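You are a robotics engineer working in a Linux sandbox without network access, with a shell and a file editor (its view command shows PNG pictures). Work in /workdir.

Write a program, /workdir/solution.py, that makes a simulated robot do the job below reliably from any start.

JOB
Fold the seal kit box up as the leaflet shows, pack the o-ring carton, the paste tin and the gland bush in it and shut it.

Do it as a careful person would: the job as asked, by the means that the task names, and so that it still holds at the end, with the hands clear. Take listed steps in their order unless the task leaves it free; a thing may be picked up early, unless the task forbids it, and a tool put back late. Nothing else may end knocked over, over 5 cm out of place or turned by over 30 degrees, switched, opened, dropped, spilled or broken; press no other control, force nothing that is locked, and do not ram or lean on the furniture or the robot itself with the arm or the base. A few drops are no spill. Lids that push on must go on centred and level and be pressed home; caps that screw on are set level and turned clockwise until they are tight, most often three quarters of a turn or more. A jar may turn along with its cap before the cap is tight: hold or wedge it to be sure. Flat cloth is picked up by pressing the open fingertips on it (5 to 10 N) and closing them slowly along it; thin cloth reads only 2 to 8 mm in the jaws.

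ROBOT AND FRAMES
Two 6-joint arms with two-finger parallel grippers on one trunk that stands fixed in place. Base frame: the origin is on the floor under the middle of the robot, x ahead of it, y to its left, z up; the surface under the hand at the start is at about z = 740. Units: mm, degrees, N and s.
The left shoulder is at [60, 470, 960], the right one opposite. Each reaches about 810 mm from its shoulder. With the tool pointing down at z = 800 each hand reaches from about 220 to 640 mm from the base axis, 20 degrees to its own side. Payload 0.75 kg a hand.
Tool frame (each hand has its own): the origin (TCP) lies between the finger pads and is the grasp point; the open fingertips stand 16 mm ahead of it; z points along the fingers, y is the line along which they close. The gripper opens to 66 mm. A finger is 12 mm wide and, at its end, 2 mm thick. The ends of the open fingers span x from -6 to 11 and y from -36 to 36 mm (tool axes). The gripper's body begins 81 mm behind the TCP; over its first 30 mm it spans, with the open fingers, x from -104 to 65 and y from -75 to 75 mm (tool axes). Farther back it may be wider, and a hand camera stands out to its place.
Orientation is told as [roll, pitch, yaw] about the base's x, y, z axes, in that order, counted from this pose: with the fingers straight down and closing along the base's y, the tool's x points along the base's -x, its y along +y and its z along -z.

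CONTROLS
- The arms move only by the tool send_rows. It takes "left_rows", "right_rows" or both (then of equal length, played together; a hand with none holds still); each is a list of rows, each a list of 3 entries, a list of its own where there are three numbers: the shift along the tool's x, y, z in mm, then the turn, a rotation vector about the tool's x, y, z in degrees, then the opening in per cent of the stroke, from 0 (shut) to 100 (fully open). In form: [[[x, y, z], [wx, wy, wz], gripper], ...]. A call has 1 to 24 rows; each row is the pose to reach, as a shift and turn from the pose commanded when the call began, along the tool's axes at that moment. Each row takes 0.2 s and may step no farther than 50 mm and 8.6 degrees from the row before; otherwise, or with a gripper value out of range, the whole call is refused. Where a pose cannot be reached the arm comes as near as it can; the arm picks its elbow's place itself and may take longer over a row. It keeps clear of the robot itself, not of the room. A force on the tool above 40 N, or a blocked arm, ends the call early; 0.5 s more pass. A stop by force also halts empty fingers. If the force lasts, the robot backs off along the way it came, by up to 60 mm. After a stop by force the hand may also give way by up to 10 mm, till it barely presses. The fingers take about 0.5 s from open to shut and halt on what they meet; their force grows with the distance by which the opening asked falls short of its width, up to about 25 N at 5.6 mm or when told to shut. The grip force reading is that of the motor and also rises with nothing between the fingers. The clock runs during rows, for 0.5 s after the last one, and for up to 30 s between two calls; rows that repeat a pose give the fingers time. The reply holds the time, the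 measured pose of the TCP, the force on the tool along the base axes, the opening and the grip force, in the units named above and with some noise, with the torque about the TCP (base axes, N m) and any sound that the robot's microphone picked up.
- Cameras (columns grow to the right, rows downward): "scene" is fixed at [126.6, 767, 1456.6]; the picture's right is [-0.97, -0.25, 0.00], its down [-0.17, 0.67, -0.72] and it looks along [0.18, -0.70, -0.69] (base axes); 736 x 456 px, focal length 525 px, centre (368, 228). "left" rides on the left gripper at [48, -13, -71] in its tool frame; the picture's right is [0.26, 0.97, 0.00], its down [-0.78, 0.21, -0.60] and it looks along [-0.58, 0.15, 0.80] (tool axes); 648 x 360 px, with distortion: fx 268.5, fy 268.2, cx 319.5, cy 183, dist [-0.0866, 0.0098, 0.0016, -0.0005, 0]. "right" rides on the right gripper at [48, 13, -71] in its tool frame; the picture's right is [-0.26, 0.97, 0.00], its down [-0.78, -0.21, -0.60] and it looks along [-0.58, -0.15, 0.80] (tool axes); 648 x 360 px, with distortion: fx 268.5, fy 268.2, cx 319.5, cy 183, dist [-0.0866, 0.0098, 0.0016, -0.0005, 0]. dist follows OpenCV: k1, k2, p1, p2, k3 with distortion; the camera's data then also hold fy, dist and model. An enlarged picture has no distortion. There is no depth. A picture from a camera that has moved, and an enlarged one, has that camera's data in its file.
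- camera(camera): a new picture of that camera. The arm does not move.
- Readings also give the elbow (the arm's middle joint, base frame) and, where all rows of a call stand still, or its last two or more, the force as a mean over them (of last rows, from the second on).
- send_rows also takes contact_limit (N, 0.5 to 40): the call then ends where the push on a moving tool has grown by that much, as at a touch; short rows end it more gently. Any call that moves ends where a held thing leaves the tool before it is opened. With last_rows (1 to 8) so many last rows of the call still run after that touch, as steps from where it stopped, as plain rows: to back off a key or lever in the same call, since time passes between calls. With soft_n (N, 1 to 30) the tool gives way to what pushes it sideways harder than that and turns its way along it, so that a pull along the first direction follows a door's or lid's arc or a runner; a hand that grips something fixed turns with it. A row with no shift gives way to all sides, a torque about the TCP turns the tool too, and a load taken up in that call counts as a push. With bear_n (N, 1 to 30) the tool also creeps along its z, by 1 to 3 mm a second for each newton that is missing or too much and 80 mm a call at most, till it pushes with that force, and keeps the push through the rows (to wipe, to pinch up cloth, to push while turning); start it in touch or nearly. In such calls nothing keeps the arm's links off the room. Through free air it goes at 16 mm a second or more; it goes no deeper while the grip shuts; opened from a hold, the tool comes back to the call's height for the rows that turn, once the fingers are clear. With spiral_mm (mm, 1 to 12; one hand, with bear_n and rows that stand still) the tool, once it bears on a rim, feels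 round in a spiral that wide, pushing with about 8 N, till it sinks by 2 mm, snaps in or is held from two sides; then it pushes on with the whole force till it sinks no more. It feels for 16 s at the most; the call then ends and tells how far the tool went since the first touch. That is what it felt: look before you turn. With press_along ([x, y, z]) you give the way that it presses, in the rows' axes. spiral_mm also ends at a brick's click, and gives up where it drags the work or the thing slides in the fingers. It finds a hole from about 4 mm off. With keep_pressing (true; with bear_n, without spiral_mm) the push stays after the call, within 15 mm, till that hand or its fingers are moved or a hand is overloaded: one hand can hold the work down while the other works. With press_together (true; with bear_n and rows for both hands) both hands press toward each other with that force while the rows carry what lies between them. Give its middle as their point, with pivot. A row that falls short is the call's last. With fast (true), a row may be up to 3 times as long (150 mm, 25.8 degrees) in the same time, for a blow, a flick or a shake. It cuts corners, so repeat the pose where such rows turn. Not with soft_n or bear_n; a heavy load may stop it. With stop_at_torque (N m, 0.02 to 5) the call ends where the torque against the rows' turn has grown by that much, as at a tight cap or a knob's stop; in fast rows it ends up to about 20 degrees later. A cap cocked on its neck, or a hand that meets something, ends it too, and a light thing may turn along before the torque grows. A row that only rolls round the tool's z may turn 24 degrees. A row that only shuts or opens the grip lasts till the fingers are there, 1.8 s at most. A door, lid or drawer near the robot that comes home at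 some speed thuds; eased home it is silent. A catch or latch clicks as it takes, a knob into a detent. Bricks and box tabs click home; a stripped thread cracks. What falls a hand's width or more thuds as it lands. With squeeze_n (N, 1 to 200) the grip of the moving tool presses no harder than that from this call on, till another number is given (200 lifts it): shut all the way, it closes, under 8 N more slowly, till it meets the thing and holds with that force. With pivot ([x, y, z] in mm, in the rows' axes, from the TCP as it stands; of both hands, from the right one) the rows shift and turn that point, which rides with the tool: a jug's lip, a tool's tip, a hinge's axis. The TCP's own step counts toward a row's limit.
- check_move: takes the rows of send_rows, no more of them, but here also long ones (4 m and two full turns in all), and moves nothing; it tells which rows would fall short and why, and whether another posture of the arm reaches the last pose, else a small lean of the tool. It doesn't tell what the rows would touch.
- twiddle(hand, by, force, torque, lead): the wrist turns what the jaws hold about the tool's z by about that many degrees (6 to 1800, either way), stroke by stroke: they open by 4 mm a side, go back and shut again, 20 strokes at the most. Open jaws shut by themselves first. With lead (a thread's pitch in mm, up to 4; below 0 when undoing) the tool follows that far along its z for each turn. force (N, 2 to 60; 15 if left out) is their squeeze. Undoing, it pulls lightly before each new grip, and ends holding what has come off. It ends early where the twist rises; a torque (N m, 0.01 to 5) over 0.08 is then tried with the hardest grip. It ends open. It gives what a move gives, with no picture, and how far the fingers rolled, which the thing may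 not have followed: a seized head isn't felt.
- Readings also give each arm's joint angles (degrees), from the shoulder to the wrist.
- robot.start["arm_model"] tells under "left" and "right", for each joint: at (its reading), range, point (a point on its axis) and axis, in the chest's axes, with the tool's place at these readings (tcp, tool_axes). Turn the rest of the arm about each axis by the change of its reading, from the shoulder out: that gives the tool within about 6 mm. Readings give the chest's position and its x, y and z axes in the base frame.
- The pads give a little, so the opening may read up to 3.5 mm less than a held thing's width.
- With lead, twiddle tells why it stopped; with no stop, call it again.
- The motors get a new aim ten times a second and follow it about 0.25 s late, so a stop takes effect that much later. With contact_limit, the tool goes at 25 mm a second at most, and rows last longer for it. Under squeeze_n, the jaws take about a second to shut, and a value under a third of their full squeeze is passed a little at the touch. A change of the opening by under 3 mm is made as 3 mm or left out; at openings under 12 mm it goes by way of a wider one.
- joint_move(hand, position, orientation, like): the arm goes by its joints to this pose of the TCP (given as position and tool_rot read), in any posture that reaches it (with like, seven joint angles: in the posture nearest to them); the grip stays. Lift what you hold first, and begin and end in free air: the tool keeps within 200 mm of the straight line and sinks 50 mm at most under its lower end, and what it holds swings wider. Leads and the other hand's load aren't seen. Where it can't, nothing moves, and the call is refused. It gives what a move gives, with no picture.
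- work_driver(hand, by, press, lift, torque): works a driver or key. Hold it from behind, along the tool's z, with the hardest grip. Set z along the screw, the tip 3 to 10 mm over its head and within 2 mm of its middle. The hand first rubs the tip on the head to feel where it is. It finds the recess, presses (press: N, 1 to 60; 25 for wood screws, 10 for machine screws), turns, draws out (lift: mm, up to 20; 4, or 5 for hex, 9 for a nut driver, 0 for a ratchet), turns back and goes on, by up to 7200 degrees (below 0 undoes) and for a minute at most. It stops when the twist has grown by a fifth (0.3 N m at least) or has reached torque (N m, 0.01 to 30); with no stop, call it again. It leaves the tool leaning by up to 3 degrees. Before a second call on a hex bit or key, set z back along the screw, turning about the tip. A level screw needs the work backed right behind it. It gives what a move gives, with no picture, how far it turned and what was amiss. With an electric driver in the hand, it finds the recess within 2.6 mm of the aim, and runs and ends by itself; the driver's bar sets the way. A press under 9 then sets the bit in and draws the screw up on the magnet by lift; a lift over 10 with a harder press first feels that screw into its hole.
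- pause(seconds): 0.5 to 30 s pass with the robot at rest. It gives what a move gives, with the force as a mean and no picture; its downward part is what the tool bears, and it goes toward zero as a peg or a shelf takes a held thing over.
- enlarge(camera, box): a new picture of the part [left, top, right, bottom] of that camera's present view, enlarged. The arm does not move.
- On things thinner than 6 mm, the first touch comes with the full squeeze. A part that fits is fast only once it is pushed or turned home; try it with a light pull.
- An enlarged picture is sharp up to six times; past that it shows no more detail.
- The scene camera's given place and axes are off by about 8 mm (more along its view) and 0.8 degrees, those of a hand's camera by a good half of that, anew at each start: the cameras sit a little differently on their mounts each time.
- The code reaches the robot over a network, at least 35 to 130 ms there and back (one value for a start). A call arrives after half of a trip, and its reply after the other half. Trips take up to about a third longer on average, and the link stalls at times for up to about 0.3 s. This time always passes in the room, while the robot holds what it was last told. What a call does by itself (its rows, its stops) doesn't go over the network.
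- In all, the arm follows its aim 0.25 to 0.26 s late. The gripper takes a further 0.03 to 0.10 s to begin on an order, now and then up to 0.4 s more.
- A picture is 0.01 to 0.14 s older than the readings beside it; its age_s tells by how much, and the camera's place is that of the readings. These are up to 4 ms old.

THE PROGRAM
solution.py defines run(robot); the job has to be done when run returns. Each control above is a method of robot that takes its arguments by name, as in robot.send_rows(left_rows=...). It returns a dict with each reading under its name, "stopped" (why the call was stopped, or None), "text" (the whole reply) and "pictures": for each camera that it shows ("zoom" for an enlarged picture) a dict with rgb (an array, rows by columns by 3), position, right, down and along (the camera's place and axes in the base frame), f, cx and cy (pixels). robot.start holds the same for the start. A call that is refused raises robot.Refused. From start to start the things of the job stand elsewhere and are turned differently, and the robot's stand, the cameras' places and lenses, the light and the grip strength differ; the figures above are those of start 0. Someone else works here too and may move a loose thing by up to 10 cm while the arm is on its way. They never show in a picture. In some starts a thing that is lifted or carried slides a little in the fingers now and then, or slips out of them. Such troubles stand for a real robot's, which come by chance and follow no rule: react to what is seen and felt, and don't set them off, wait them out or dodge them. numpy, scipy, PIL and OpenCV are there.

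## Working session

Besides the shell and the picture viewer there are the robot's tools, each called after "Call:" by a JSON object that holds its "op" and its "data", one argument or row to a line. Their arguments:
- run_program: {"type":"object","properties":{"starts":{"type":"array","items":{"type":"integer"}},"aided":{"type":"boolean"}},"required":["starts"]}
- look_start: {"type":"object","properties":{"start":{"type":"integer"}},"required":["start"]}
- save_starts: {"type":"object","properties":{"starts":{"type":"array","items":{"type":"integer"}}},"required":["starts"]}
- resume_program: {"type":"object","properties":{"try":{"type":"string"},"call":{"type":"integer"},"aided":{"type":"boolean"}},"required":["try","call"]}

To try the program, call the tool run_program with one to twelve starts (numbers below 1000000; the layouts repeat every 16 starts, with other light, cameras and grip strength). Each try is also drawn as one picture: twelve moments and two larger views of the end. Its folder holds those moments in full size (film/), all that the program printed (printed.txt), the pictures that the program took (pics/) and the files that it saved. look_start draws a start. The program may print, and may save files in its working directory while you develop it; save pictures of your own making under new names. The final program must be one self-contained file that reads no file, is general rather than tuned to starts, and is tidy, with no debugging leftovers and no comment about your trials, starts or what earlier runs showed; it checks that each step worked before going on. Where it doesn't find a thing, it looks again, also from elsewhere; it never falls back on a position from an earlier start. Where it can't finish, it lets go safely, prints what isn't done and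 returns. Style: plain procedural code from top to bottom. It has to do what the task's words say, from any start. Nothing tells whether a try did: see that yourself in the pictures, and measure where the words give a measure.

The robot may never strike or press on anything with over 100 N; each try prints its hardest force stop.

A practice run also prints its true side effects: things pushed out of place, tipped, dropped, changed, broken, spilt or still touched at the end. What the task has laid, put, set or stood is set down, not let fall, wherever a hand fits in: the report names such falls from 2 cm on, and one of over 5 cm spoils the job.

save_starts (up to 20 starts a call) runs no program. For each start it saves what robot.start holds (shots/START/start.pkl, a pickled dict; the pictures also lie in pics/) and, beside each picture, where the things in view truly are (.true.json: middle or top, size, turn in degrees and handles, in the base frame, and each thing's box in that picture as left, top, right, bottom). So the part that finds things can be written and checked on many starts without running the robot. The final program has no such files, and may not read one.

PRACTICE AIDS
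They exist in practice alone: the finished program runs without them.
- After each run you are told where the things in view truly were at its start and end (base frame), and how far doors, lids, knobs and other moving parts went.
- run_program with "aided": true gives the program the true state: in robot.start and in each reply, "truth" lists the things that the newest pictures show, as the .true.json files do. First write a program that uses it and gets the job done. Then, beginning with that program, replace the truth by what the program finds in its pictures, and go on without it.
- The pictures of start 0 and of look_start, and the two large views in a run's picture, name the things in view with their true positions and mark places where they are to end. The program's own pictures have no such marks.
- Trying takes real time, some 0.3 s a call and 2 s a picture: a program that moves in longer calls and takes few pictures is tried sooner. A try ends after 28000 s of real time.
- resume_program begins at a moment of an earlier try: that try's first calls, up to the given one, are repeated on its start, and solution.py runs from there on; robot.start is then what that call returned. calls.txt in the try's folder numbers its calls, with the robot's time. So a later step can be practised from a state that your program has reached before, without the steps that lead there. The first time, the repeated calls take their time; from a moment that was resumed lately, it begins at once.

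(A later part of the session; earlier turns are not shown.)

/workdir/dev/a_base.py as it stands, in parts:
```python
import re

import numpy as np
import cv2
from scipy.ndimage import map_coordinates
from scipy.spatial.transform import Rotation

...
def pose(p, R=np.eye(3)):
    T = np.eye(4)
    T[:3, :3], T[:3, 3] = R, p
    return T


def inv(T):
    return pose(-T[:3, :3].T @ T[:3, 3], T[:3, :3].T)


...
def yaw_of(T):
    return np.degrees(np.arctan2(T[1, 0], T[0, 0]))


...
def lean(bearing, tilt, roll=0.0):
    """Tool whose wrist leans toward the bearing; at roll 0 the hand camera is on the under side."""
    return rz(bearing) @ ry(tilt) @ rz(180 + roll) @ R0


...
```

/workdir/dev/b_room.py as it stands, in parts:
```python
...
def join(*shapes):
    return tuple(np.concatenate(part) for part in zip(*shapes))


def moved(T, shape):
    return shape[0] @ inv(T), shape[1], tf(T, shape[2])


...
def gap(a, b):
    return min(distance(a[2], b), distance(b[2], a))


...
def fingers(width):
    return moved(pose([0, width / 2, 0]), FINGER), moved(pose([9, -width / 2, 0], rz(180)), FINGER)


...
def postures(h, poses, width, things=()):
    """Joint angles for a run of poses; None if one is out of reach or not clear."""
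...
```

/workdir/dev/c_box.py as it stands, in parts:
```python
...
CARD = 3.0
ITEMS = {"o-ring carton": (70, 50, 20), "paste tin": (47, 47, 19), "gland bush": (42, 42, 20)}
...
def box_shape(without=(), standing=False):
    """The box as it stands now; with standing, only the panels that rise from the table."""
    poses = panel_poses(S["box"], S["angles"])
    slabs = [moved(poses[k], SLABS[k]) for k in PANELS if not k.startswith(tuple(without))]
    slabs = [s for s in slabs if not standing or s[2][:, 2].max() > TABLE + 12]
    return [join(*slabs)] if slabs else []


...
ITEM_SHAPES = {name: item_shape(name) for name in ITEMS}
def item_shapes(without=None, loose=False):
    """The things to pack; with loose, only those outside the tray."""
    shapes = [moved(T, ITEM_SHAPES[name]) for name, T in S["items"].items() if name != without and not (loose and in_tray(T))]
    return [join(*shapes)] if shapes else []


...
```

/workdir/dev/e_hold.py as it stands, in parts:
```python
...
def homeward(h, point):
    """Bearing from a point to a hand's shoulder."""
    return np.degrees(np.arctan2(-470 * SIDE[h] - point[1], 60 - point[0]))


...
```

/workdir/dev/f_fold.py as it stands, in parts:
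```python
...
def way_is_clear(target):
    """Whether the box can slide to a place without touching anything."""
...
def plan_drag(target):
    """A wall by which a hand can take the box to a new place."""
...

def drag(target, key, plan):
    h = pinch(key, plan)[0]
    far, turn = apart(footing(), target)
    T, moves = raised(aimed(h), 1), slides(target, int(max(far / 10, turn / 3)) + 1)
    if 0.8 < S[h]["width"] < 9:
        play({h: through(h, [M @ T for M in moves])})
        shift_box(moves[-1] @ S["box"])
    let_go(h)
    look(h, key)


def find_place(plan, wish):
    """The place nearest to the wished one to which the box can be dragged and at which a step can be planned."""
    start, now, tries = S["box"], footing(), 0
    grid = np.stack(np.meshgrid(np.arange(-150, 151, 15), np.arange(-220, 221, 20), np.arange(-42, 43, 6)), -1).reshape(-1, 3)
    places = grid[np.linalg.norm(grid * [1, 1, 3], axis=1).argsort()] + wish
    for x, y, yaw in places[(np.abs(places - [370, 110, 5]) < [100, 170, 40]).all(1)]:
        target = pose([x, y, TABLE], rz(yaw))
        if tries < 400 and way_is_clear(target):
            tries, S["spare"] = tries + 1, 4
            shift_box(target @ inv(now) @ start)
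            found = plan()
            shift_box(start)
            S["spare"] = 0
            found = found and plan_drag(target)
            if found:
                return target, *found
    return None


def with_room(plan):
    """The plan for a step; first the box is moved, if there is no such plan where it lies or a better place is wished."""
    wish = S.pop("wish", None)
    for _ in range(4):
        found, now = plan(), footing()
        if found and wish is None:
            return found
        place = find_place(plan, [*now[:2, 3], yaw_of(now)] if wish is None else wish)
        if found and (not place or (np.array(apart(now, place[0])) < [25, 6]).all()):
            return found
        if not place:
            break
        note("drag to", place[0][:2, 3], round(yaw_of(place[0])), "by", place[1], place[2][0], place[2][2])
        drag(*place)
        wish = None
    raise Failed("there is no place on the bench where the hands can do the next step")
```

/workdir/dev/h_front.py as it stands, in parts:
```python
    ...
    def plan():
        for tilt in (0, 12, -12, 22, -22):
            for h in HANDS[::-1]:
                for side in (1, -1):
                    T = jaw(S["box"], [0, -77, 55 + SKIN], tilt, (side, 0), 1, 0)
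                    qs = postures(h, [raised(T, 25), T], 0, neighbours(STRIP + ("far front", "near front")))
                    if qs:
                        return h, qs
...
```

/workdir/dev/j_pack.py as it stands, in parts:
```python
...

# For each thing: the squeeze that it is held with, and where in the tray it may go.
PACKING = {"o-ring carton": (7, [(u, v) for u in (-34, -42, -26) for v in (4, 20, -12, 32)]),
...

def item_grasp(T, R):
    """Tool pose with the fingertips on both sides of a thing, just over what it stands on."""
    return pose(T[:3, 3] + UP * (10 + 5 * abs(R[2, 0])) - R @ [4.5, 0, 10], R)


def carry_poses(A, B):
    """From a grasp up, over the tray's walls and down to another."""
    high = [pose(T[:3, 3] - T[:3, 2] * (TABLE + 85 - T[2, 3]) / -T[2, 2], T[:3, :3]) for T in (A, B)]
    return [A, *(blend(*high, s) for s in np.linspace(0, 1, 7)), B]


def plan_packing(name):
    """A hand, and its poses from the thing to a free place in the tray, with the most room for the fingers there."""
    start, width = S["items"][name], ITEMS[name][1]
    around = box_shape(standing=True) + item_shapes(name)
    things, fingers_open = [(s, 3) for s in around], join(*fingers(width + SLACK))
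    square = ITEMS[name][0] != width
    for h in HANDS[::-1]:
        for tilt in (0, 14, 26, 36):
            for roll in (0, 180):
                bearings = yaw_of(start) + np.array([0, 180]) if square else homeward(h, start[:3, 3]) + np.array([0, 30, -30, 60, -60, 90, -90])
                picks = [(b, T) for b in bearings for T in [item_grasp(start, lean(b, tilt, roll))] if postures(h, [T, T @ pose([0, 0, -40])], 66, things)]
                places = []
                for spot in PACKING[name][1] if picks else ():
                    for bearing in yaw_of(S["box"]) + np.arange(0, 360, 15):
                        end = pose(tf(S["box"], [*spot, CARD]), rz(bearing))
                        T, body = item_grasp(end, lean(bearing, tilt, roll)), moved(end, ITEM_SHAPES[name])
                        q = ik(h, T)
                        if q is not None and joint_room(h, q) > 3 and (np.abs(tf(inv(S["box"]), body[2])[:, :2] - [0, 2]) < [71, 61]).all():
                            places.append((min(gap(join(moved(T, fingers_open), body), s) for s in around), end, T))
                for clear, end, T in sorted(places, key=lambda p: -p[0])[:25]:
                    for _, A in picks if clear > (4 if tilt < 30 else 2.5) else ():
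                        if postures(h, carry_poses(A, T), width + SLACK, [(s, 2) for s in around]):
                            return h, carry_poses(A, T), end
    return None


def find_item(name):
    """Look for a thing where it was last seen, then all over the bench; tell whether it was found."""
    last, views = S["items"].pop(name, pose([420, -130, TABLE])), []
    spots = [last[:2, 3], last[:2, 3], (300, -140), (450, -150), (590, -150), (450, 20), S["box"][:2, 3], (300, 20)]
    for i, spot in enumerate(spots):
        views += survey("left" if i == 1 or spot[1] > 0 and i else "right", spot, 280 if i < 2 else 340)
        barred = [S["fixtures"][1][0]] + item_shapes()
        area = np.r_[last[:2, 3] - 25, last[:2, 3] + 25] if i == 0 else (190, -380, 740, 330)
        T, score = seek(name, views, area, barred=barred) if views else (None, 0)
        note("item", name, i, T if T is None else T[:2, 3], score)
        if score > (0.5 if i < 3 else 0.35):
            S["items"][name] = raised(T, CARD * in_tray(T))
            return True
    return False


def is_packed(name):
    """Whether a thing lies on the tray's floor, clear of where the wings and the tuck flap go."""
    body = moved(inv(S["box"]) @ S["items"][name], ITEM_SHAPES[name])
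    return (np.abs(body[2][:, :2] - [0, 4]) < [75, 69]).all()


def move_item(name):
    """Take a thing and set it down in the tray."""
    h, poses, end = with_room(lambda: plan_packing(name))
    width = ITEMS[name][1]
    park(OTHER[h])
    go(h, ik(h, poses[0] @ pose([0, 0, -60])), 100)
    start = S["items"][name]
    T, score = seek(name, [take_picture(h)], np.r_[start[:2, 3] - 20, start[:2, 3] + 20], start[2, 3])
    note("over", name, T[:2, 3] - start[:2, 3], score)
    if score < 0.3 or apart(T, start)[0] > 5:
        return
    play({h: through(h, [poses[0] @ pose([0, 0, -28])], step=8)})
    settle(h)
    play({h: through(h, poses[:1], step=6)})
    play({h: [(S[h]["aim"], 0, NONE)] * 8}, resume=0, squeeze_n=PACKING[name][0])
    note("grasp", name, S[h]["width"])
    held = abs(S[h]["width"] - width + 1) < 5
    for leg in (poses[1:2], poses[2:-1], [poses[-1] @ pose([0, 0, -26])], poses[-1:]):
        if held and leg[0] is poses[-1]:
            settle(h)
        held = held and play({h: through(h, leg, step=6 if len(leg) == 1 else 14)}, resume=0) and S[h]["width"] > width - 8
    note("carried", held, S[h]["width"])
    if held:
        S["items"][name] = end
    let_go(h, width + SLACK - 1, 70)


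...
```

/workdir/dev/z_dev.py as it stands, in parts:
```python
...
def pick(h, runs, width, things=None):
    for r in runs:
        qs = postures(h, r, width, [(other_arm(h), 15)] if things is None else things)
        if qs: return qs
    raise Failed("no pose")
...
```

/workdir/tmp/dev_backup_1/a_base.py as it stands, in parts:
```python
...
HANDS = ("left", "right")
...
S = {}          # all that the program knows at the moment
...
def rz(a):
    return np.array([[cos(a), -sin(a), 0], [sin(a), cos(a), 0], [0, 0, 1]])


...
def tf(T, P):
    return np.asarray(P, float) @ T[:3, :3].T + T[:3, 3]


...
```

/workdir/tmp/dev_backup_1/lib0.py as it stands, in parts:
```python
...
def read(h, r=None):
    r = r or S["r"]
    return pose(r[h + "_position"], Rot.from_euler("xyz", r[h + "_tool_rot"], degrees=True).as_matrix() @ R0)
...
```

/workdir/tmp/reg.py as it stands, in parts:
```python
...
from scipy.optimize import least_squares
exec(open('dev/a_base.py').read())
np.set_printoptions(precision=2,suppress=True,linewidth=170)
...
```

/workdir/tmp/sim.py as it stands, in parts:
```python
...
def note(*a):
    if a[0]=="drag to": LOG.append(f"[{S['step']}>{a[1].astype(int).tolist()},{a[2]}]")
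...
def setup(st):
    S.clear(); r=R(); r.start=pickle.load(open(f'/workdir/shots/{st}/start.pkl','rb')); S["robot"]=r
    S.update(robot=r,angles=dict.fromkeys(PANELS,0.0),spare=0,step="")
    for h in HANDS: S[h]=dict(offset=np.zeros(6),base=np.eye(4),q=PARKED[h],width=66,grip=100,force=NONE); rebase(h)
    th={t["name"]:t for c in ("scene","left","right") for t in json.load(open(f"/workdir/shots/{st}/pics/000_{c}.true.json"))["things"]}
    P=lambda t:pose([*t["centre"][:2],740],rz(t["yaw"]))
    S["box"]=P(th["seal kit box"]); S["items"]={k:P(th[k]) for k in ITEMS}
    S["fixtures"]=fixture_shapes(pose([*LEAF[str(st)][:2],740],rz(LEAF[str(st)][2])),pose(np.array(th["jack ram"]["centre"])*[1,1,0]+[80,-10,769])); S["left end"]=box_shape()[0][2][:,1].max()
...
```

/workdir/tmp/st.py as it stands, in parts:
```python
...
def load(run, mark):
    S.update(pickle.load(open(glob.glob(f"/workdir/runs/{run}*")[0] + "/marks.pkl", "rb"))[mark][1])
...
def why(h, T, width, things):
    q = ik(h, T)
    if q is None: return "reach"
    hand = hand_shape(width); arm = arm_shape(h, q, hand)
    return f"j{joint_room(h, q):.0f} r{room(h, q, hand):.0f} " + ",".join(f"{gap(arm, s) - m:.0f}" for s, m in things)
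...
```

```bash
cd /workdir; cat tmp/o1.txt | tail -3 | cut -c1-250; pkill -f tmp/sim.py; cat > tmp/t.py <<'E'
import sys; sys.argv=sys.argv[:1]
exec(open('/workdir/tmp/sim.py').read().split('if __name__')[0])
for st in range(16):
    setup(st); out=[]
    for name,T in S["items"].items():
        around=item_shapes(name); things=[(s,3) for s in around]; square=name.startswith("o")
        r=[]
        for h in HANDS:
            ok=[]
            for tilt in (0,14,26,36,45):
                bearings = yaw_of(T) + np.array([0, 180]) if square else homeward(h, T[:3, 3]) + np.array([0, 30, -30, 60, -60, 90, -90])
                if any(postures(h,[A,A@pose([0,0,-40])],66,things) for b in bearings for roll in (0,180) for A in [item_grasp(T,lean(b,tilt,roll))]): ok.append(tilt)
            r.append(h[0]+(f"{ok[0]}-{ok[-1]}" if ok else "-"))
        out.append(f"{T[0,3]:.0f},{T[1,3]:.0f} {' '.join(r):16}")
    _p(st," | ".join(out), "tank", -S["fixtures"][1][0][0][0][:2,3]+[88,151.5])
E
timeout 300 python3 tmp/t.py
```

```text
1 FAIL move_i:gb there is no place on the bench where the hands can do the next step at [390. 110.] 3 208s [edge_s:n>[395, 220],3] [fold_e:fbe>[370, 210],5] [roll_f>[345, 80],26] [rock>[390, 110],3]
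2 ok 9s [edge_s:n>[395, 200],3] [fold_e:fbe>[370, 210],5] [roll_f>[345, 80],14] [rock>[390, 70],3]
7 ok 20s [edge_s:n>[395, 240],3] [fold_e:fbe>[370, 230],5] [raise_>[355, 230],5] [roll_f>[330, 140],20] [rock>[390, 110],-9] [move_i:pt>[375, 90],-9] [move_i:gb>[390, 110],-9]
0 228,-128 l- r14-45        | 409,-207 l- r0-45         | 439,-111 l36-45 r0-45     tank [ 462. -317.]
1 258,-134 l- r0-26         | 469,-13 l14-45 r14-45    | 492,-104 l45-45 r0-45     tank [ 462. -267.]
2 477,-101 l- r0-14         | 578,-107 l- r14-45        | 300,-82 l14-45 r0-36     tank [ 512. -217.]
3 402,-280 l- r0-45         | 345,-177 l45-45 r0-45     | 680,-222 l- r26-45        tank [ 562. -417.]
4 437,-105 l- r0-45         | 241,-223 l- r0-36         | 380,-261 l- r0-45         tank [ 462. -367.]
5 274,-108 l- r0-45         | 496,-179 l- r0-45         | 637,-136 l- r26-45        tank [ 512. -317.]
6 232,-237 l- r0-45         | 366,-128 l26-45 r0-45     | 326,-233 l- r0-45         tank [ 462. -367.]
7 361,-25 l0-45 r0-45      | 570,-27 l45-45 r26-45    | 451,-92 l36-45 r0-45     tank [ 562. -217.]
8 529,-208 l- r0-14         | 356,-185 l45-45 r0-45     | 249,-192 l45-45 r0-26     tank [ 462. -317.]
9 434,-125 l- r0-26         | 294,-25 l0-45 r0-45      | 618,-99 l- r26-45        tank [ 512. -267.]
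10 391,-115 l36-45 r0-45     | 417,-201 l- r0-45         | 538,-41 l36-36 r26-45    tank [ 512. -317.]
11 336,-106 l26-45 r0-45     | 562,-99 l- r14-45        | 432,-113 l36-45 r0-45     tank [ 512. -317.]
12 492,-113 l- r0-45         | 343,-240 l- r0-45         | 261,-166 l26-45 r0-45     tank [ 512. -417.]
13 440,-203 l- r0-45         | 565,-158 l- r0-45         | 251,-144 l26-45 r0-45     tank [ 512. -317.]
14 377,-64 l- r0-26         | 477,-72 l36-45 r0-45     | 516,11 l26-45 r26-45    tank [ 512. -217.]
15 281,-55 l0-26 r0-45      | 442,-172 l- r0-45         | 302,-160 l26-45 r0-36     tank [ 462. -317.]
```

```bash
cd /workdir; cat > tmp/t.py <<'E'
exec(open('/workdir/tmp/st.py').read())
S.update(pickle.load(open(f'/workdir/tmp/fail3.pkl','rb'))); S["items"]={}
name="gland bush"; width=42; fo=join(*fingers(width+9))
for place in ((390,70,3),(390,110,3),(345,60,20),(345,110,20),(345,110,-10)):
  S["box"]=pose([*place[:2],740],rz(place[2])); around=box_shape(standing=True); print(place, "rows v=44..-40, cols u=-48..48; tilts 0 14 26 36")
  for v in range(44,-41,-14):
    line=""
    for tilt in (0,14,26,36):
        for u in range(-48,49,12):
            best=-1
            for b in range(-180,-60,15):
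                for roll in (0,180):
                    end=pose(tf(S["box"],[u,v,3]),rz(b)); T=item_grasp(end,lean(b,tilt,roll))
                    if postures("right",[T],width+9,[(s,2) for s in around]): best=max(best,gap(moved(T,fo),around[0]))
            line+="." if best<0 else str(int(min(best,9)))
        line+="   "
    print(line)
E
timeout 500 python3 tmp/t.py
```

```text
(390, 70, 3) rows v=44..-40, cols u=-48..48; tilts 0 14 26 36
.........   .........   .36999...   .49999996   
.........   .23......   .3999999.   .49999999   
.........   .379.....   .39999993   .49999999   
.........   379999...   .39999995   .45899999   
9........   3799999..   .379998..   ...79999.   
.29......   .2555552.   .........   .........   
.299.....   .........   .........   .........   
(390, 110, 3) rows v=44..-40, cols u=-48..48; tilts 0 14 26 36
.........   .........   .........   ..54.....   
.........   .........   .........   ..5999...   
.........   .........   ..689....   .4999995.   
.........   .........   .36999...   .458989..   
.........   .23......   .36887...   .........   
.........   .255.....   .........   .........   
.........   .........   .........   .........   
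(345, 60, 20) rows v=44..-40, cols u=-48..48; tilts 0 14 26 36
.........   ..6999...   ..4999994   ..3999995   
.2.......   2369999..   ..4999996   ..3999998   
999......   35999999.   ..5999999   ..3999999   
9999.....   459999999   ..7999999   ..3789999   
99999....   359999999   ..6999999   ...5.9999   
.29999...   ..444442.   ...222222   .....4444   
.299999..   .........   .........   .........   
(345, 110, 20) rows v=44..-40, cols u=-48..48; tilts 0 14 26 36
.........   .........   ..475....   ..399999.   
.........   .3.......   ..4999...   ..3999998   
.........   235......   ..59999..   ..3999999   
.........   4399.....   ..799997.   ..3789999   
.........   35996....   ..6999...   ...5.99..   
.........   ..444....   ...2.....   .........   
.2.......   .........   .........   .........   
(345, 110, -10) rows v=44..-40, cols u=-48..48; tilts 0 14 26 36
.........   .........   ..4......   .3999996.   
.........   .........   .399999..   .7999999.   
.........   .........   .5999998.   .79999988   
.........   .299.....   .59999954   .457878..   
.........   .399999..   .356767..   .........   
.........   .2444442.   .........   .........   
.........   .........   .........   .........   
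```

```bash
cd /workdir; python3 - <<'E'
p='dev/j_pack.py'; s=open(p).read()
a=s.index("# For each thing: the squeeze"); b=s.index("def item_grasp")
s=s[:a]+'''SQUEEZE = {"o-ring carton": 7, "paste tin": 12, "gland bush": 12}
TRAY_SPOTS = sorted(product(range(-48, 49, 12), range(-40, 45, 12)), key=lambda s: -s[0] - 1.5 * s[1])
SLACK = 9           # how much wider than a thing the fingers open in the tray


'''+s[b:]
a=s.index("def plan_packing"); b=s.index("def find_item")
s=s[:a]+'''def ways_to_pick(name):
    """For each hand, tilt and roll with which a thing can be taken: the grasps."""
    start, things, ways = S["items"][name], [(s, 4) for s in box_shape(standing=True) + item_shapes(name)], {}
    for h, tilt, roll in product(HANDS[::-1], (0, 14, 26, 36), (0, 180)):
        bearings = homeward(h, start[:3, 3]) + np.array([0, 30, -30, 60, -60, 90, -90])
        grasps = [item_grasp(start, lean(b, tilt, roll)) for b in (yaw_of(start) + np.array([0, 180]) if name == "o-ring carton" else bearings)]
        ways[h, tilt, roll] = list(islice((T for T in grasps if postures(h, [T, T @ pose([0, 0, -40])], 66, things)), 2))
    return {way: grasps for way, grasps in ways.items() if grasps}


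def way_to_spot(name, picks, spot):
    """The hand, its poses and the thing's pose at the end, for taking a thing to a spot in the tray."""
    width, others, to_box = ITEMS[name][1] + SLACK, item_shapes(name), inv(S["box"])
    things, tips = [(s, 3) for s in box_shape(standing=True) + others], join(*fingers(width))[2]
    for turn in (0, 15, -15, 30, -30, 45, -45, 60, -60):
        for h in {way[0] for way in picks}:
            bearing = yaw_of(S["box"]) + 15 * round((homeward(h, S["box"][:3, 3]) - yaw_of(S["box"])) / 15) + turn
            end = pose(tf(S["box"], [*spot, CARD]), rz(bearing))
            body = moved(end, ITEM_SHAPES[name])
            if (np.abs(tf(to_box, body[2])[:, :2] - [0, 2]) > [72, 62]).any() or any(gap(body, s) < 6 for s in others):
                continue
            for (_, tilt, roll), grasps in [pick for pick in picks.items() if pick[0][0] == h]:
                T = item_grasp(end, lean(bearing, tilt, roll))
                low = [p for p in tf(to_box @ T, tips) if p[2] < 56]
                if (np.abs(low)[:, :2] < [80, 71]).all() and postures(h, [T], width, things):
                    for A in grasps:
                        if postures(h, carry_poses(A, T), width, things):
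                            return h, carry_poses(A, T), end
    return None


def plan_packing(names):
    """A way of packing the first of some things, as far into the tray as can be, that leaves room for the others."""
    name, start, picks = names[0], S["items"][names[0]], ways_to_pick(names[0])
    for way in islice(filter(None, (way_to_spot(name, picks, spot) for spot in TRAY_SPOTS)), 4):
        S["items"][name] = way[2]
        rest = len(names) == 1 or plan_packing(names[1:])
        S["items"][name] = start
        if rest:
            return way
    return None


'''+s[b:]
s=s.replace("with_room(lambda: plan_packing(name))","with_room(lambda: plan_packing([name] + [k for k in ITEMS if k != name and k in S[\"items\"] and not is_packed(k)]))")
s=s.replace("PACKING[name][0]","SQUEEZE[name]")
open(p,'w').write(s)
p='dev/a_base.py'; s=open(p).read()
s=s.replace("import re\n","import re\nfrom itertools import islice, product\n",1).replace("from scipy.ndimage import map_coordinates\n","")
open(p,'w').write(s)
E
grep -n map_coord dev/[a-z]_*.py
cat > tmp/t.py <<'E'
import sys; sys.argv=sys.argv[:2]
exec(open('/workdir/tmp/sim.py').read().split('if __name__')[0])
F=pickle.load(open(f'/workdir/tmp/fail3.pkl','rb'))
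for st in range(int(sys.argv[1]),16,2):
  setup(st); S["angles"]=F["angles"]; items=dict(S["items"])
  for place in ({1:(390,110,3),7:(390,110,-9),14:(390,90,3)}.get(st,(390,70,3)),(345,80 if st!=7 else 110,10)):
    S["box"]=pose([*place[:2],740],rz(place[2])); S["items"]=dict(items); names=list(ITEMS); out=[]; t=time.time()
    for i in range(3):
        p=plan_packing(names[i:])
        if not p: out.append(None); break
        h,poses,end=p; out.append(f"{h[0]}{np.degrees(np.arccos(-poses[0][2,2])):.0f} {tf(inv(S['box']),end[:3,3])[:2].round()} {yaw_of(inv(S['box'])@end):.0f}"); S["items"][names[i]]=end
    _p(st,place,out,f"{time.time()-t:.0f}s",flush=True)
E
(timeout 500 python3 tmp/t.py 0 > tmp/o1.txt 2>&1 &); timeout 500 python3 tmp/t.py 1; sleep 15; cat tmp/o1.txt
```

```text
1 (390, 110, 3) [None] 1s
1 (345, 80, 10) ['r26 [24. 20.] -120', 'r26 [-36.  32.] -60', 'r0 [  0. -40.] -90'] 1s
3 (390, 70, 3) [None] 1s
3 (345, 80, 10) ['r26 [24. 20.] -120', 'r0 [-24. -28.] -120', 'r26 [-36.  32.] -60'] 1s
5 (390, 70, 3) [None] 1s
5 (345, 80, 10) [None] 2s
7 (390, 110, -9) [None] 1s
7 (345, 110, 10) [None] 1s
9 (390, 70, 3) [None] 3s
9 (345, 80, 10) [None] 2s
11 (390, 70, 3) ['r26 [24.  8.] -120', 'r14 [-36.  20.] -165', 'r0 [-24. -40.] -90'] 1s
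11 (345, 80, 10) ['r26 [24. 20.] -120', 'r26 [-36.  32.] -60', 'r0 [  0. -40.] -90'] 1s
13 (390, 70, 3) ['r26 [24.  8.] -120', 'r14 [-36.  20.] -165', 'r0 [-24. -40.] -90'] 2s
13 (345, 80, 10) ['r26 [24. 20.] -120', 'r0 [-48.  -4.] -165', 'r0 [  0. -40.] -90'] 1s
15 (390, 70, 3) ['r26 [24.  8.] -120', 'r14 [-36.  20.] -165', 'r0 [-24. -40.] -90'] 2s
15 (345, 80, 10) ['l0 [36. 20.] -180', 'r14 [-36.  20.] -150', 'l26 [ 24. -40.] 90'] 1s
0 (390, 70, 3) ['r26 [24.  8.] -120', 'r14 [-36.  20.] -165', 'r0 [-24. -40.] -90'] 2s
0 (345, 80, 10) ['r26 [24. 20.] -120', 'r0 [-48.  -4.] -165', 'r0 [  0. -40.] -90'] 1s
2 (390, 70, 3) ['r14 [-24.  20.] -120', 'r36 [48.  8.] -165', 'l14 [ 24. -40.] 90'] 1s
2 (345, 80, 10) [None] 1s
4 (390, 70, 3) [None] 1s
4 (345, 80, 10) ['r26 [24. 20.] -120', 'r0 [-48.  -4.] -165', 'r0 [  0. -40.] -90'] 1s
6 (390, 70, 3) ['r26 [12. 20.] -120', 'l36 [ 48. -28.] 150', 'r0 [-48. -16.] -165'] 2s
6 (345, 80, 10) ['r26 [24. 20.] -120', 'r26 [-36.  32.] -60', 'r0 [  0. -40.] -90'] 1s
8 (390, 70, 3) ['r14 [ 24. -16.] -105', 'r14 [-36. -16.] 180', 'r26 [-24.  44.] -90'] 4s
8 (345, 80, 10) [None] 2s
10 (390, 70, 3) [None] 2s
10 (345, 80, 10) ['r26 [24. 20.] -120', 'r0 [-24. -28.] -120', 'r26 [-36.  32.] -60'] 2s
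12 (390, 70, 3) ['r26 [24.  8.] -120', 'r14 [-36.  20.] -165', 'r0 [-24. -40.] -90'] 2s
12 (345, 80, 10) ['r26 [24. 20.] -120', 'r26 [-36.  32.] -60', 'r0 [  0. -40.] -90'] 1s
14 (390, 90, 3) [None] 1s
14 (345, 80, 10) ['r26 [24. 20.] -120', 'r0 [-24. -28.] -120', 'r26 [-36.  32.] -60'] 1s
```

```bash
cd /workdir; python3 - <<'E'
p='dev/j_pack.py'; s=open(p).read()
s=s.replace('''    return {way: grasps for way, grasps in ways.items() if grasps}
''','''    for (h, tilt, roll), grasps in list(ways.items()):
        grasps += ways.get((h, tilt + 12, roll), [])
    return {way: grasps for way, grasps in ways.items() if grasps}
''').replace("(0, 14, 26, 36), (0, 180)","(0, 12, 24, 36), (0, 180)").replace('"""For each hand, tilt and roll with which a thing can be taken: the grasps."""','"""For each hand, tilt and roll with which a thing can be set down: the grasps, at that tilt or a little more, by which it is taken."""')
s=s.replace("for spot in TRAY_SPOTS)), 4)","for spot in TRAY_SPOTS)), 6)")
s=s.replace("for h in {way[0] for way in picks}:","for h in HANDS[::-1]:")
open(p,'w').write(s)
E
(timeout 500 python3 tmp/t.py 0 > tmp/o1.txt 2>&1 &); timeout 500 python3 tmp/t.py 1; sleep 15; cat tmp/o1.txt
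```

```text
1 (390, 110, 3) [None] 1s
1 (345, 80, 10) ['r24 [24. 20.] -120', 'r24 [-48.  20.] 180', 'r0 [  0. -40.] -90'] 1s
3 (390, 70, 3) ['r36 [36. -4.] 180', 'r12 [-36.  -4.] -150', 'r36 [-24.  44.] -90'] 4s
3 (345, 80, 10) ['r24 [36. -4.] 180', 'r0 [-36.  -4.] -150', 'r36 [-24.  44.] -90'] 6s
5 (390, 70, 3) ['r24 [24. 20.] -120', 'r12 [-48.   8.] 180', 'r24 [  0. -40.] -90'] 1s
5 (345, 80, 10) ['r24 [24. 20.] -120', 'r12 [-48.  20.] 180', 'r24 [  0. -40.] -90'] 1s
7 (390, 110, -9) [None] 1s
7 (345, 110, 10) [None] 1s
9 (390, 70, 3) ['r24 [24. 20.] -120', 'l0 [-48.  20.] 165', 'r24 [  0. -40.] -90'] 1s
9 (345, 80, 10) ['r24 [24. 20.] -120', 'r12 [-48.  20.] 180', 'r24 [  0. -40.] -90'] 1s
11 (390, 70, 3) ['l24 [36. 20.] 180', 'r12 [-36.  20.] -150', 'r12 [ 24. -40.] -90'] 1s
11 (345, 80, 10) ['l24 [36. 20.] -180', 'r12 [-36.  20.] -150', 'r12 [ 24. -40.] -90'] 1s
13 (390, 70, 3) ['r24 [24. 20.] -120', 'r12 [-48.   8.] 180', 'r12 [  0. -40.] -90'] 1s
13 (345, 80, 10) ['r24 [24. 20.] -120', 'r12 [-48.  20.] 180', 'r0 [  0. -40.] -90'] 1s
15 (390, 70, 3) ['r24 [24. 20.] -120', 'r12 [-48.   8.] 180', 'r12 [  0. -40.] -90'] 1s
15 (345, 80, 10) ['l0 [36. 20.] -180', 'r12 [-36.  20.] -150', 'r12 [ 24. -40.] -90'] 1s
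0 (390, 70, 3) ['r24 [24. 20.] -120', 'r12 [-48.   8.] 180', 'r12 [  0. -40.] -90'] 1s
0 (345, 80, 10) ['r24 [24. 20.] -120', 'r12 [-48.  20.] 180', 'r0 [  0. -40.] -90'] 1s
2 (390, 70, 3) [None] 2s
2 (345, 80, 10) ['r12 [-12.  20.] -120', 'r36 [48. -4.] -165', 'r12 [ 12. -40.] -90'] 1s
4 (390, 70, 3) ['r24 [24. 20.] -120', 'r12 [-48.  -4.] 180', 'r24 [  0. -40.] -90'] 1s
4 (345, 80, 10) ['r24 [24. 20.] -120', 'r12 [-48.  20.] 180', 'r0 [  0. -40.] -90'] 1s
6 (390, 70, 3) ['r24 [24. 20.] -120', 'r12 [-48.   8.] 180', 'r12 [  0. -40.] -90'] 1s
6 (345, 80, 10) ['r24 [24. 20.] -120', 'r12 [-48.  20.] 180', 'r0 [  0. -40.] -90'] 1s
8 (390, 70, 3) ['r12 [-24.  20.] -105', 'r24 [48.  8.] -150', 'r12 [ 24. -40.] -90'] 1s
8 (345, 80, 10) ['r12 [-12.  20.] -120', 'r24 [48. -4.] -165', 'r12 [ 12. -40.] -90'] 2s
10 (390, 70, 3) ['r24 [24. 20.] -120', 'r12 [-48.   8.] 180', 'r24 [  0. -40.] -90'] 1s
10 (345, 80, 10) ['r24 [24. 20.] -120', 'r12 [-48.  20.] 180', 'r24 [  0. -40.] -90'] 1s
12 (390, 70, 3) ['r24 [24. 20.] -120', 'r12 [-48.   8.] 180', 'r12 [  0. -40.] -90'] 1s
12 (345, 80, 10) ['r24 [24. 20.] -120', 'r12 [-48.  20.] 180', 'r0 [  0. -40.] -90'] 1s
14 (390, 90, 3) [None] 2s
14 (345, 80, 10) ['r24 [24. 20.] -120', 'r12 [-48.  20.] 180', 'r24 [  0. -40.] -90'] 1s
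```

```bash
cd /workdir; python3 - <<'E'
p='dev/j_pack.py'; s=open(p).read()
a=s.index("    h, poses, end = with_room("); b=s.index("    width = ITEMS[name][1]\n    park")
s=s[:a]+'''    names = [name] + [k for k in S["items"] if k != name and not is_packed(k)]
    if not plan_packing(names):
        place = find_place(lambda: plan_packing(names), (350, 65, 8), 20)
        if place:
            drag(*place)
    h, poses, end = plan_packing(names) or with_room(lambda: plan_packing([name]))
'''+s[b:]
s=s.replace('for k in S["items"] if k != name and not is_packed(k)]','for k in ITEMS if k != name and k in S["items"] and not is_packed(k)]')
open(p,'w').write(s)
p='dev/f_fold.py'; s=open(p).read()
s=s.replace("def find_place(plan, wish):","def find_place(plan, wish, most=400):").replace("if tries < 400 and","if tries < most and")
s=s.replace('''        note("drag to", place[0][:2, 3], round(yaw_of(place[0])), "by", place[1], place[2][0], place[2][2])
''','').replace('''def drag(target, key, plan):
''','''def drag(target, key, plan):
    note("drag to", target[:2, 3], round(yaw_of(target)), "by", key, plan[0], plan[2])
''')
open(p,'w').write(s)
E
(timeout 560 python3 tmp/sim.py 12 0 1 2 8 9 10 7 > tmp/o1.txt 2>&1 &) ; timeout 560 python3 tmp/sim.py 3 4 5 6 11 13 14 15 > tmp/o2.txt 2>&1; sleep 30; cat tmp/o1.txt tmp/o2.txt
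```

```text
12 ok 10s [edge_s:n>[395, 200],3] [fold_e:fbe>[370, 210],5] [roll_f>[360, 60],20] [rock>[390, 70],3]
0 ok 10s [edge_s:n>[395, 200],3] [fold_e:fbe>[370, 210],5] [roll_f>[360, 60],20] [rock>[390, 70],3]
1 ok 10s [edge_s:n>[395, 220],3] [fold_e:fbe>[370, 210],5] [roll_f>[345, 80],26] [rock>[390, 110],3] [move_i:oc>[335, 85],8]
3 ok 16s [edge_s:n>[395, 200],3] [fold_e:fbe>[370, 210],5] [roll_f>[360, 60],20] [rock>[390, 70],3]
4 ok 13s [edge_s:n>[380, 200],3] [overfo:n>[395, 200],9] [fold_e:fbe>[370, 210],5] [roll_f>[360, 60],20] [rock>[375, 70],3] [overfo:fw>[374, 69],9] [edge_s:nw>[389, 70],3]
5 ok 10s [edge_s:n>[395, 200],3] [fold_e:fbe>[370, 210],5] [roll_f>[360, 60],20] [rock>[390, 70],3]
6 ok 17s [edge_s:n>[380, 200],3] [overfo:n>[395, 200],-3] [fold_e:fbe>[370, 210],5] [fold_e:nfe>[355, 210],-1] [roll_f>[360, 60],20] [rock>[375, 70],3] [edge_s:nw>[390, 70],3]
11 ok 9s [edge_s:n>[395, 200],3] [fold_e:fbe>[370, 210],5] [roll_f>[345, 60],14] [rock>[390, 70],3]
13 ok 11s [edge_s:n>[395, 200],3] [fold_e:fbe>[370, 210],5] [roll_f>[360, 60],20] [rock>[390, 70],3]
14 ok 15s [edge_s:n>[380, 220],3] [overfo:n>[395, 219],-3] [fold_e:fbe>[370, 210],5] [roll_f>[345, 100],26] [rock>[375, 90],3] [edge_s:nw>[390, 89],3] [move_i:oc>[350, 85],8]
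15 ok 8s [edge_s:n>[395, 200],3] [fold_e:fbe>[370, 210],5] [roll_f>[360, 80],26] [rock>[405, 70],3]
```

```bash
cd /workdir; cat tmp/o1.txt; (timeout 300 python3 tmp/sim.py 8 9 10 7 > tmp/o2.txt 2>&1 ); cat tmp/o1.txt tmp/o2.txt; ls runs/059_start12* | head -30; cat dev/x37.py
```

```text
12 ok 10s [edge_s:n>[395, 200],3] [fold_e:fbe>[370, 210],5] [roll_f>[360, 60],20] [rock>[390, 70],3]
0 ok 10s [edge_s:n>[395, 200],3] [fold_e:fbe>[370, 210],5] [roll_f>[360, 60],20] [rock>[390, 70],3]
1 ok 10s [edge_s:n>[395, 220],3] [fold_e:fbe>[370, 210],5] [roll_f>[345, 80],26] [rock>[390, 110],3] [move_i:oc>[335, 85],8]
2 FAIL move_i:pt there is no place on the bench where the hands can do the next step at [390.  70.] 3 106s [edge_s:n>[395, 200],3] [fold_e:fbe>[370, 210],5] [roll_f>[345, 80],14] [rock>[390, 70],3]
12 ok 10s [edge_s:n>[395, 200],3] [fold_e:fbe>[370, 210],5] [roll_f>[360, 60],20] [rock>[390, 70],3]
0 ok 10s [edge_s:n>[395, 200],3] [fold_e:fbe>[370, 210],5] [roll_f>[360, 60],20] [rock>[390, 70],3]
1 ok 10s [edge_s:n>[395, 220],3] [fold_e:fbe>[370, 210],5] [roll_f>[345, 80],26] [rock>[390, 110],3] [move_i:oc>[335, 85],8]
2 FAIL move_i:pt there is no place on the bench where the hands can do the next step at [390.  70.] 3 106s [edge_s:n>[395, 200],3] [fold_e:fbe>[370, 210],5] [roll_f>[345, 80],14] [rock>[390, 70],3]
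8 ok 17s [edge_s:n>[380, 200],9] [roll_f>[360, 60],20] [rock>[375, 70],3] [edge_s:fw>[360, 69],3] [overfo:fw>[344, 69],3] [edge_s:nw>[359, 70],-3] [overfo:nw>[374, 70],-3]
Traceback (most recent call last):
  File "/workdir/tmp/sim.py", line 48, in <module>
    for step in STEPS[2:]: step()
                           ~~~~^^
  File "<string>", line 1636, in fold_sides
  File "<string>", line 1100, in fold_flap
  File "<string>", line 1093, in start_crease
  File "/workdir/tmp/sim.py", line 33, in w
    def w(*a): S["step"]=f[:6]+(":"+"".join(x[0] for x in a[0].split()) if a and isinstance(a[0],str) else ""); return g(*a)
                                                                                                                       ~^^^^
  File "<string>", line 987, in edge_stroke
  File "<string>", line 1183, in with_room
  File "<string>", line 1164, in find_place
  File "<string>", line 1125, in way_is_clear
IndexError: list index out of range
8 ok 17s [edge_s:n>[380, 200],9] [roll_f>[360, 60],20] [rock>[375, 70],3] [edge_s:fw>[360, 69],3] [overfo:fw>[344, 69],3] [edge_s:nw>[359, 70],-3] [overfo:nw>[374, 70],-3]
Traceback (most recent call last):
  File "/workdir/tmp/sim.py", line 48, in <module>
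    for step in STEPS[2:]: step()
                           ~~~~^^
  File "<string>", line 1636, in fold_sides
  File "<string>", line 1100, in fold_flap
  File "<string>", line 1093, in start_crease
  File "/workdir/tmp/sim.py", line 33, in w
    def w(*a): S["step"]=f[:6]+(":"+"".join(x[0] for x in a[0].split()) if a and isinstance(a[0],str) else ""); return g(*a)
                                                                                                                       ~^^^^
  File "<string>", line 987, in edge_stroke
  File "<string>", line 1183, in with_room
  File "<string>", line 1164, in find_place
  File "<string>", line 1125, in way_is_clear
IndexError: list index out of range
calls.txt
film
film.png
log.pkl
pics
printed.txt
solution.py
view_0003.pkl
view_0006.pkl
view_0008.pkl
view_0010.pkl
view_0012.pkl
view_0014.pkl
view_0017.pkl
view_0019.pkl
view_0021.pkl
view_0026.pkl
view_0028.pkl
view_0030.pkl
view_0032.pkl
view_0035.pkl
view_0037.pkl
view_0039.pkl
view_0041.pkl
view_0045.pkl
view_0048.pkl
view_0050.pkl
view_0052.pkl
view_0054.pkl
view_0056.pkl
def run(robot):
    begin(Dev(robot, 0, 700)); S["tag"] = "cal"
    find_blank()
    b = S["robot"].truth["seal kit box"]; print(where(), "truth", b["centre"], b["yaw"]); mark("cal")
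    S["tag"] = "survey"
    for h, spot, d in (("right", (290, -130), 330), ("right", (440, -160), 340), ("right", (590, -170), 380), ("left", (540, -40), 400), ("left", (560, 300), 380)):
        park(OTHER[h])
        print(h, spot, view_from(h, np.r_[spot, TABLE], d, [(s, t, r) for t in (0, 10, 20, 30, 40) for s, r in ((0, 0), (30, 0), (-30, 0))]))
        take_picture(h)
    r = S["robot"].enlarge(camera="left", box=[200, 20, 470, 170]); print({k: v for k, v in r["pictures"]["zoom"].items() if k != "rgb"}, r["pictures"]["zoom"]["rgb"].shape)
    print({k: v for k, v in S["robot"].camera(camera="left")["pictures"]["left"].items() if k != "rgb"})
    park("left"); mark("surveyed"); print(S["robot"].last["t"])
```

```bash
cd /workdir; cat > tmp/t.py <<'E'
exec(open('/workdir/tmp/st.py').read())
S.update(pickle.load(open(f'/workdir/tmp/fail2.pkl','rb')))
print({k:(tf(inv(S["box"]),T[:3,3]),round(yaw_of(inv(S["box"])@T))) for k,T in S["items"].items()})
for sp in (0,4):
  S["spare"]=sp
  for n in ITEMS: print(sp,n,{k:len(v) for k,v in ways_to_pick(n).items()})
S["spare"]=0
for p in ((350,65,8),(350,85,8),(350,45,8),(365,65,2)):
    t=pose([*p[:2],740],rz(p[2])); print(p, way_is_clear(t), bool(plan_drag(t)))
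E
timeout 100 python3 tmp/t.py
```

```text
{'o-ring carton': (array([0., 8., 3.]), -135), 'paste tin': (array([ 178.5, -186.6,    0. ]), -143), 'gland bush': (array([ -97.8, -147.1,    0. ]), -8)}
0 o-ring carton {('right', 0, 180): 1, ('right', 12, 0): 1, ('right', 12, 180): 2, ('right', 24, 0): 1, ('right', 24, 180): 1, ('left', 0, 0): 4, ('left', 0, 180): 4, ('left', 12, 0): 4, ('left', 12, 180): 3, ('left', 24, 0): 2, ('left', 24, 180): 1}
0 paste tin {('right', 24, 0): 1, ('right', 36, 0): 1}
0 gland bush {('right', 0, 0): 4, ('right', 0, 180): 4, ('right', 12, 0): 4, ('right', 12, 180): 4, ('right', 24, 0): 3, ('right', 24, 180): 2, ('right', 36, 0): 1, ('left', 0, 0): 2, ('left', 0, 180): 2, ('left', 12, 0): 4, ('left', 12, 180): 4, ('left', 24, 0): 2, ('left', 24, 180): 2}
4 o-ring carton {('right', 12, 0): 1, ('right', 12, 180): 1, ('right', 24, 0): 1, ('right', 24, 180): 1, ('left', 0, 0): 4, ('left', 0, 180): 4, ('left', 12, 0): 4, ('left', 12, 180): 3, ('left', 24, 0): 2, ('left', 24, 180): 1}
4 paste tin {}
4 gland bush {('right', 0, 0): 4, ('right', 0, 180): 4, ('right', 12, 0): 4, ('right', 12, 180): 4, ('right', 24, 0): 2, ('right', 24, 180): 2, ('left', 0, 0): 2, ('left', 0, 180): 2, ('left', 12, 0): 4, ('left', 12, 180): 4, ('left', 24, 0): 2, ('left', 24, 180): 2}
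(350, 65, 8) True True
(350, 85, 8) True True
(350, 45, 8) True True
(365, 65, 2) True True
```

```bash
cd /workdir; cat > tmp/t.py <<'E'
exec(open('/workdir/tmp/st.py').read())
S.update(pickle.load(open(f'/workdir/tmp/fail2.pkl','rb')))
T=S["items"]["paste tin"]; print(homeward("right",T[:3,3]))
for tilt in (12,18,24,30,36,44):
    print(tilt,[why("right",item_grasp(T,lean(b,tilt,0)),66,[]) for b in range(-215,-100,10)])
    print("  ",[why("right",item_grasp(T,lean(b,tilt,180)),66,[]) for b in range(-215,-100,10)])
E
timeout 100 python3 tmp/t.py
```

```text
-144.97829671666625
12 ['reach', 'reach', 'reach', 'j-3 r-0 ', 'j-0 r-7 ', 'j1 r3 ', 'j2 r11 ', 'j3 r5 ', 'j2 r-4 ', 'j1 r-4 ', 'j-0 r-3 ', 'j-3 r-3 ']
   ['reach', 'reach', 'j-3 r4 ', 'j1 r-0 ', 'j3 r-7 ', 'j5 r2 ', 'j6 r-1 ', 'j-5 r-19 ', 'j6 r-28 ', 'j5 r-28 ', 'j3 r-28 ', 'j1 r-28 ']
18 ['reach', 'j-6 r5 ', 'j1 r4 ', 'j5 r-0 ', 'j7 r-8 ', 'j8 r-6 ', 'j9 r5 ', 'j10 r-0 ', 'j9 r-10 ', 'j8 r-10 ', 'j7 r-11 ', 'j5 r-10 ']
   ['reach', 'j-2 r6 ', 'j3 r4 ', 'j6 r-0 ', 'j9 r-8 ', 'j10 r-7 ', 'j9 r-1 ', 'j-5 r-19 ', 'j9 r-28 ', 'j10 r-31 ', 'j9 r-32 ', 'j7 r-35 ']
24 ['reach', 'j0 r6 ', 'j5 r4 ', 'j9 r-0 ', 'j11 r-8 ', 'j13 r-16 ', 'j14 r-1 ', 'j14 r-5 ', 'j14 r-15 ', 'j13 r-10 ', 'j11 r-15 ', 'j9 r-17 ']
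   ['reach', 'j1 r6 ', 'j6 r4 ', 'j10 r-0 ', 'j12 r-9 ', 'j14 r-17 ', 'j12 r-11 ', 'j-5 r-17 ', 'j12 r-34 ', 'j14 r-37 ', 'j12 r-34 ', 'j10 r-38 ']
30 ['reach', 'j2 r7 ', 'j8 r5 ', 'j11 r0 ', 'j14 r-9 ', 'j16 r-20 ', 'j17 r-11 ', 'j17 r-8 ', 'j17 r-20 ', 'j16 r-14 ', 'j14 r-18 ', 'j11 r-24 ']
   ['j-8 r11 ', 'j3 r7 ', 'j8 r5 ', 'j12 r0 ', 'j15 r-9 ', 'j17 r-20 ', 'j17 r-17 ', 'j-5 r-23 ', 'j17 r-30 ', 'j17 r-34 ', 'j15 r-34 ', 'j12 r-36 ']
36 ['j-7 r13 ', 'j4 r9 ', 'j9 r6 ', 'j13 r-0 ', 'j16 r-10 ', 'j16 r-22 ', 'j10 r-17 ', 'j8 r-18 ', 'j10 r-24 ', 'j16 r-19 ', 'j16 r-20 ', 'j13 r-25 ']
   ['j-6 r13 ', 'j4 r9 ', 'j9 r6 ', 'j13 r-0 ', 'j16 r-10 ', 'j15 r-22 ', 'j8 r-17 ', 'j-5 r-23 ', 'j8 r-28 ', 'j15 r-35 ', 'j16 r-28 ', 'j13 r-37 ']
44 ['j-7 r15 ', 'j4 r10 ', 'j9 r6 ', 'j14 r0 ', 'j17 r-11 ', 'j10 r-25 ', 'j0 r-27 ', 'j-6 r-29 ', 'j0 r-33 ', 'j9 r-31 ', 'j17 r-28 ', 'j14 r-30 ']
   ['j-7 r7 ', 'j3 r7 ', 'j9 r6 ', 'j14 r0 ', 'j17 r-11 ', 'j9 r-25 ', 'j-0 r-27 ', 'j-8 r-38 ', 'j-0 r-37 ', 'j9 r-36 ', 'j17 r-34 ', 'j14 r-37 ']
```

```bash
cd /workdir; python3 - <<'E'
p='dev/j_pack.py'; s=open(p).read()
s=s.replace("[(s, 4) for s in box_shape(standing=True) + item_shapes(name)], {}","[(s, 4) for s in item_shapes(name)], {}")
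s=s.replace("np.array([0, 30, -30, 60, -60, 90, -90])","np.array(sorted(range(-90, 91, 10), key=abs))")
s=s.replace("""        ways[h, tilt, roll] = list(islice((T for T in grasps if postures(h, [T, T @ pose([0, 0, -40])], 66, things)), 2))""",
"""        ways[h, tilt, roll] = [T for T in grasps if postures(h, [T, T @ pose([0, 0, -40])], 66, things)][::3]""")
s=s.replace("""                    for A in grasps:
                        if postures(h, carry_poses(A, T), width, things):
""","""                    for A in grasps:
                        if with_spare(0, lambda: postures(h, [A], 66, things) and postures(h, carry_poses(A, T), width, things)):
""")
s=s.replace('''def plan_packing(names):''','''def plan_packing(picks):''').replace('''    name, start, picks = names[0], S["items"][names[0]], ways_to_pick(names[0])
    for way in islice(filter(None, (way_to_spot(name, picks, spot)''','''    (name, ways), start = picks[0], S["items"][picks[0][0]]
    for way in islice(filter(None, (way_to_spot(name, ways, spot)''').replace("rest = len(names) == 1 or plan_packing(names[1:])","rest = len(picks) == 1 or plan_packing(picks[1:])")
s=s.replace('''    names = [name] + [k for k in ITEMS if k != name and k in S["items"] and not is_packed(k)]
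    if not plan_packing(names):
        place = find_place(lambda: plan_packing(names), (350, 65, 8), 20)''','''    picks = [(k, ways_to_pick(k)) for k in ITEMS if k in S["items"] and not is_packed(k)]
    if not plan_packing(picks):
        place = find_place(lambda: plan_packing(picks), (350, 65, 8), 20)''').replace("plan_packing(names) or with_room(lambda: plan_packing([name]))","plan_packing(picks) or with_room(lambda: plan_packing(picks[:1]))")
s=s.replace("with_spare(0, lambda: postures(h, [A], 66, things) and postures(h, carry_poses(A, T), width, things))","postures(h, [A], 66, things) and postures(h, carry_poses(A, T), width, things)")
open(p,'w').write(s)
E
grep -n spare dev/[a-y]_*.py
```

```text
dev/a_base.py:187:    S.update(robot=robot, box=pose([360, 130, TABLE]), angles=dict.fromkeys(PANELS, 0.0), items={}, fixtures=UNSEEN_FIXTURES, spare=0)
dev/b_room.py:69:    return min((q - LIMITS[:, 0]).min(), (LIMITS[:, 1] - q).min(), q[4] - 10, q[2] - 18) - S["spare"]
dev/b_room.py:77:    return min(least - S["spare"], arm[2][:len(PALM[2]), 2].min() - TABLE - 10, *(gap(arm, s) - m for s, m in things))
dev/f_fold.py:49:    return K[0, 3] > 235 + S["spare"] and K[1, 3] < S["left end"] - 10 - S["spare"]
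dev/f_fold.py:241:            tries, S["spare"] = tries + 1, 4
dev/f_fold.py:245:            S["spare"] = 0
```

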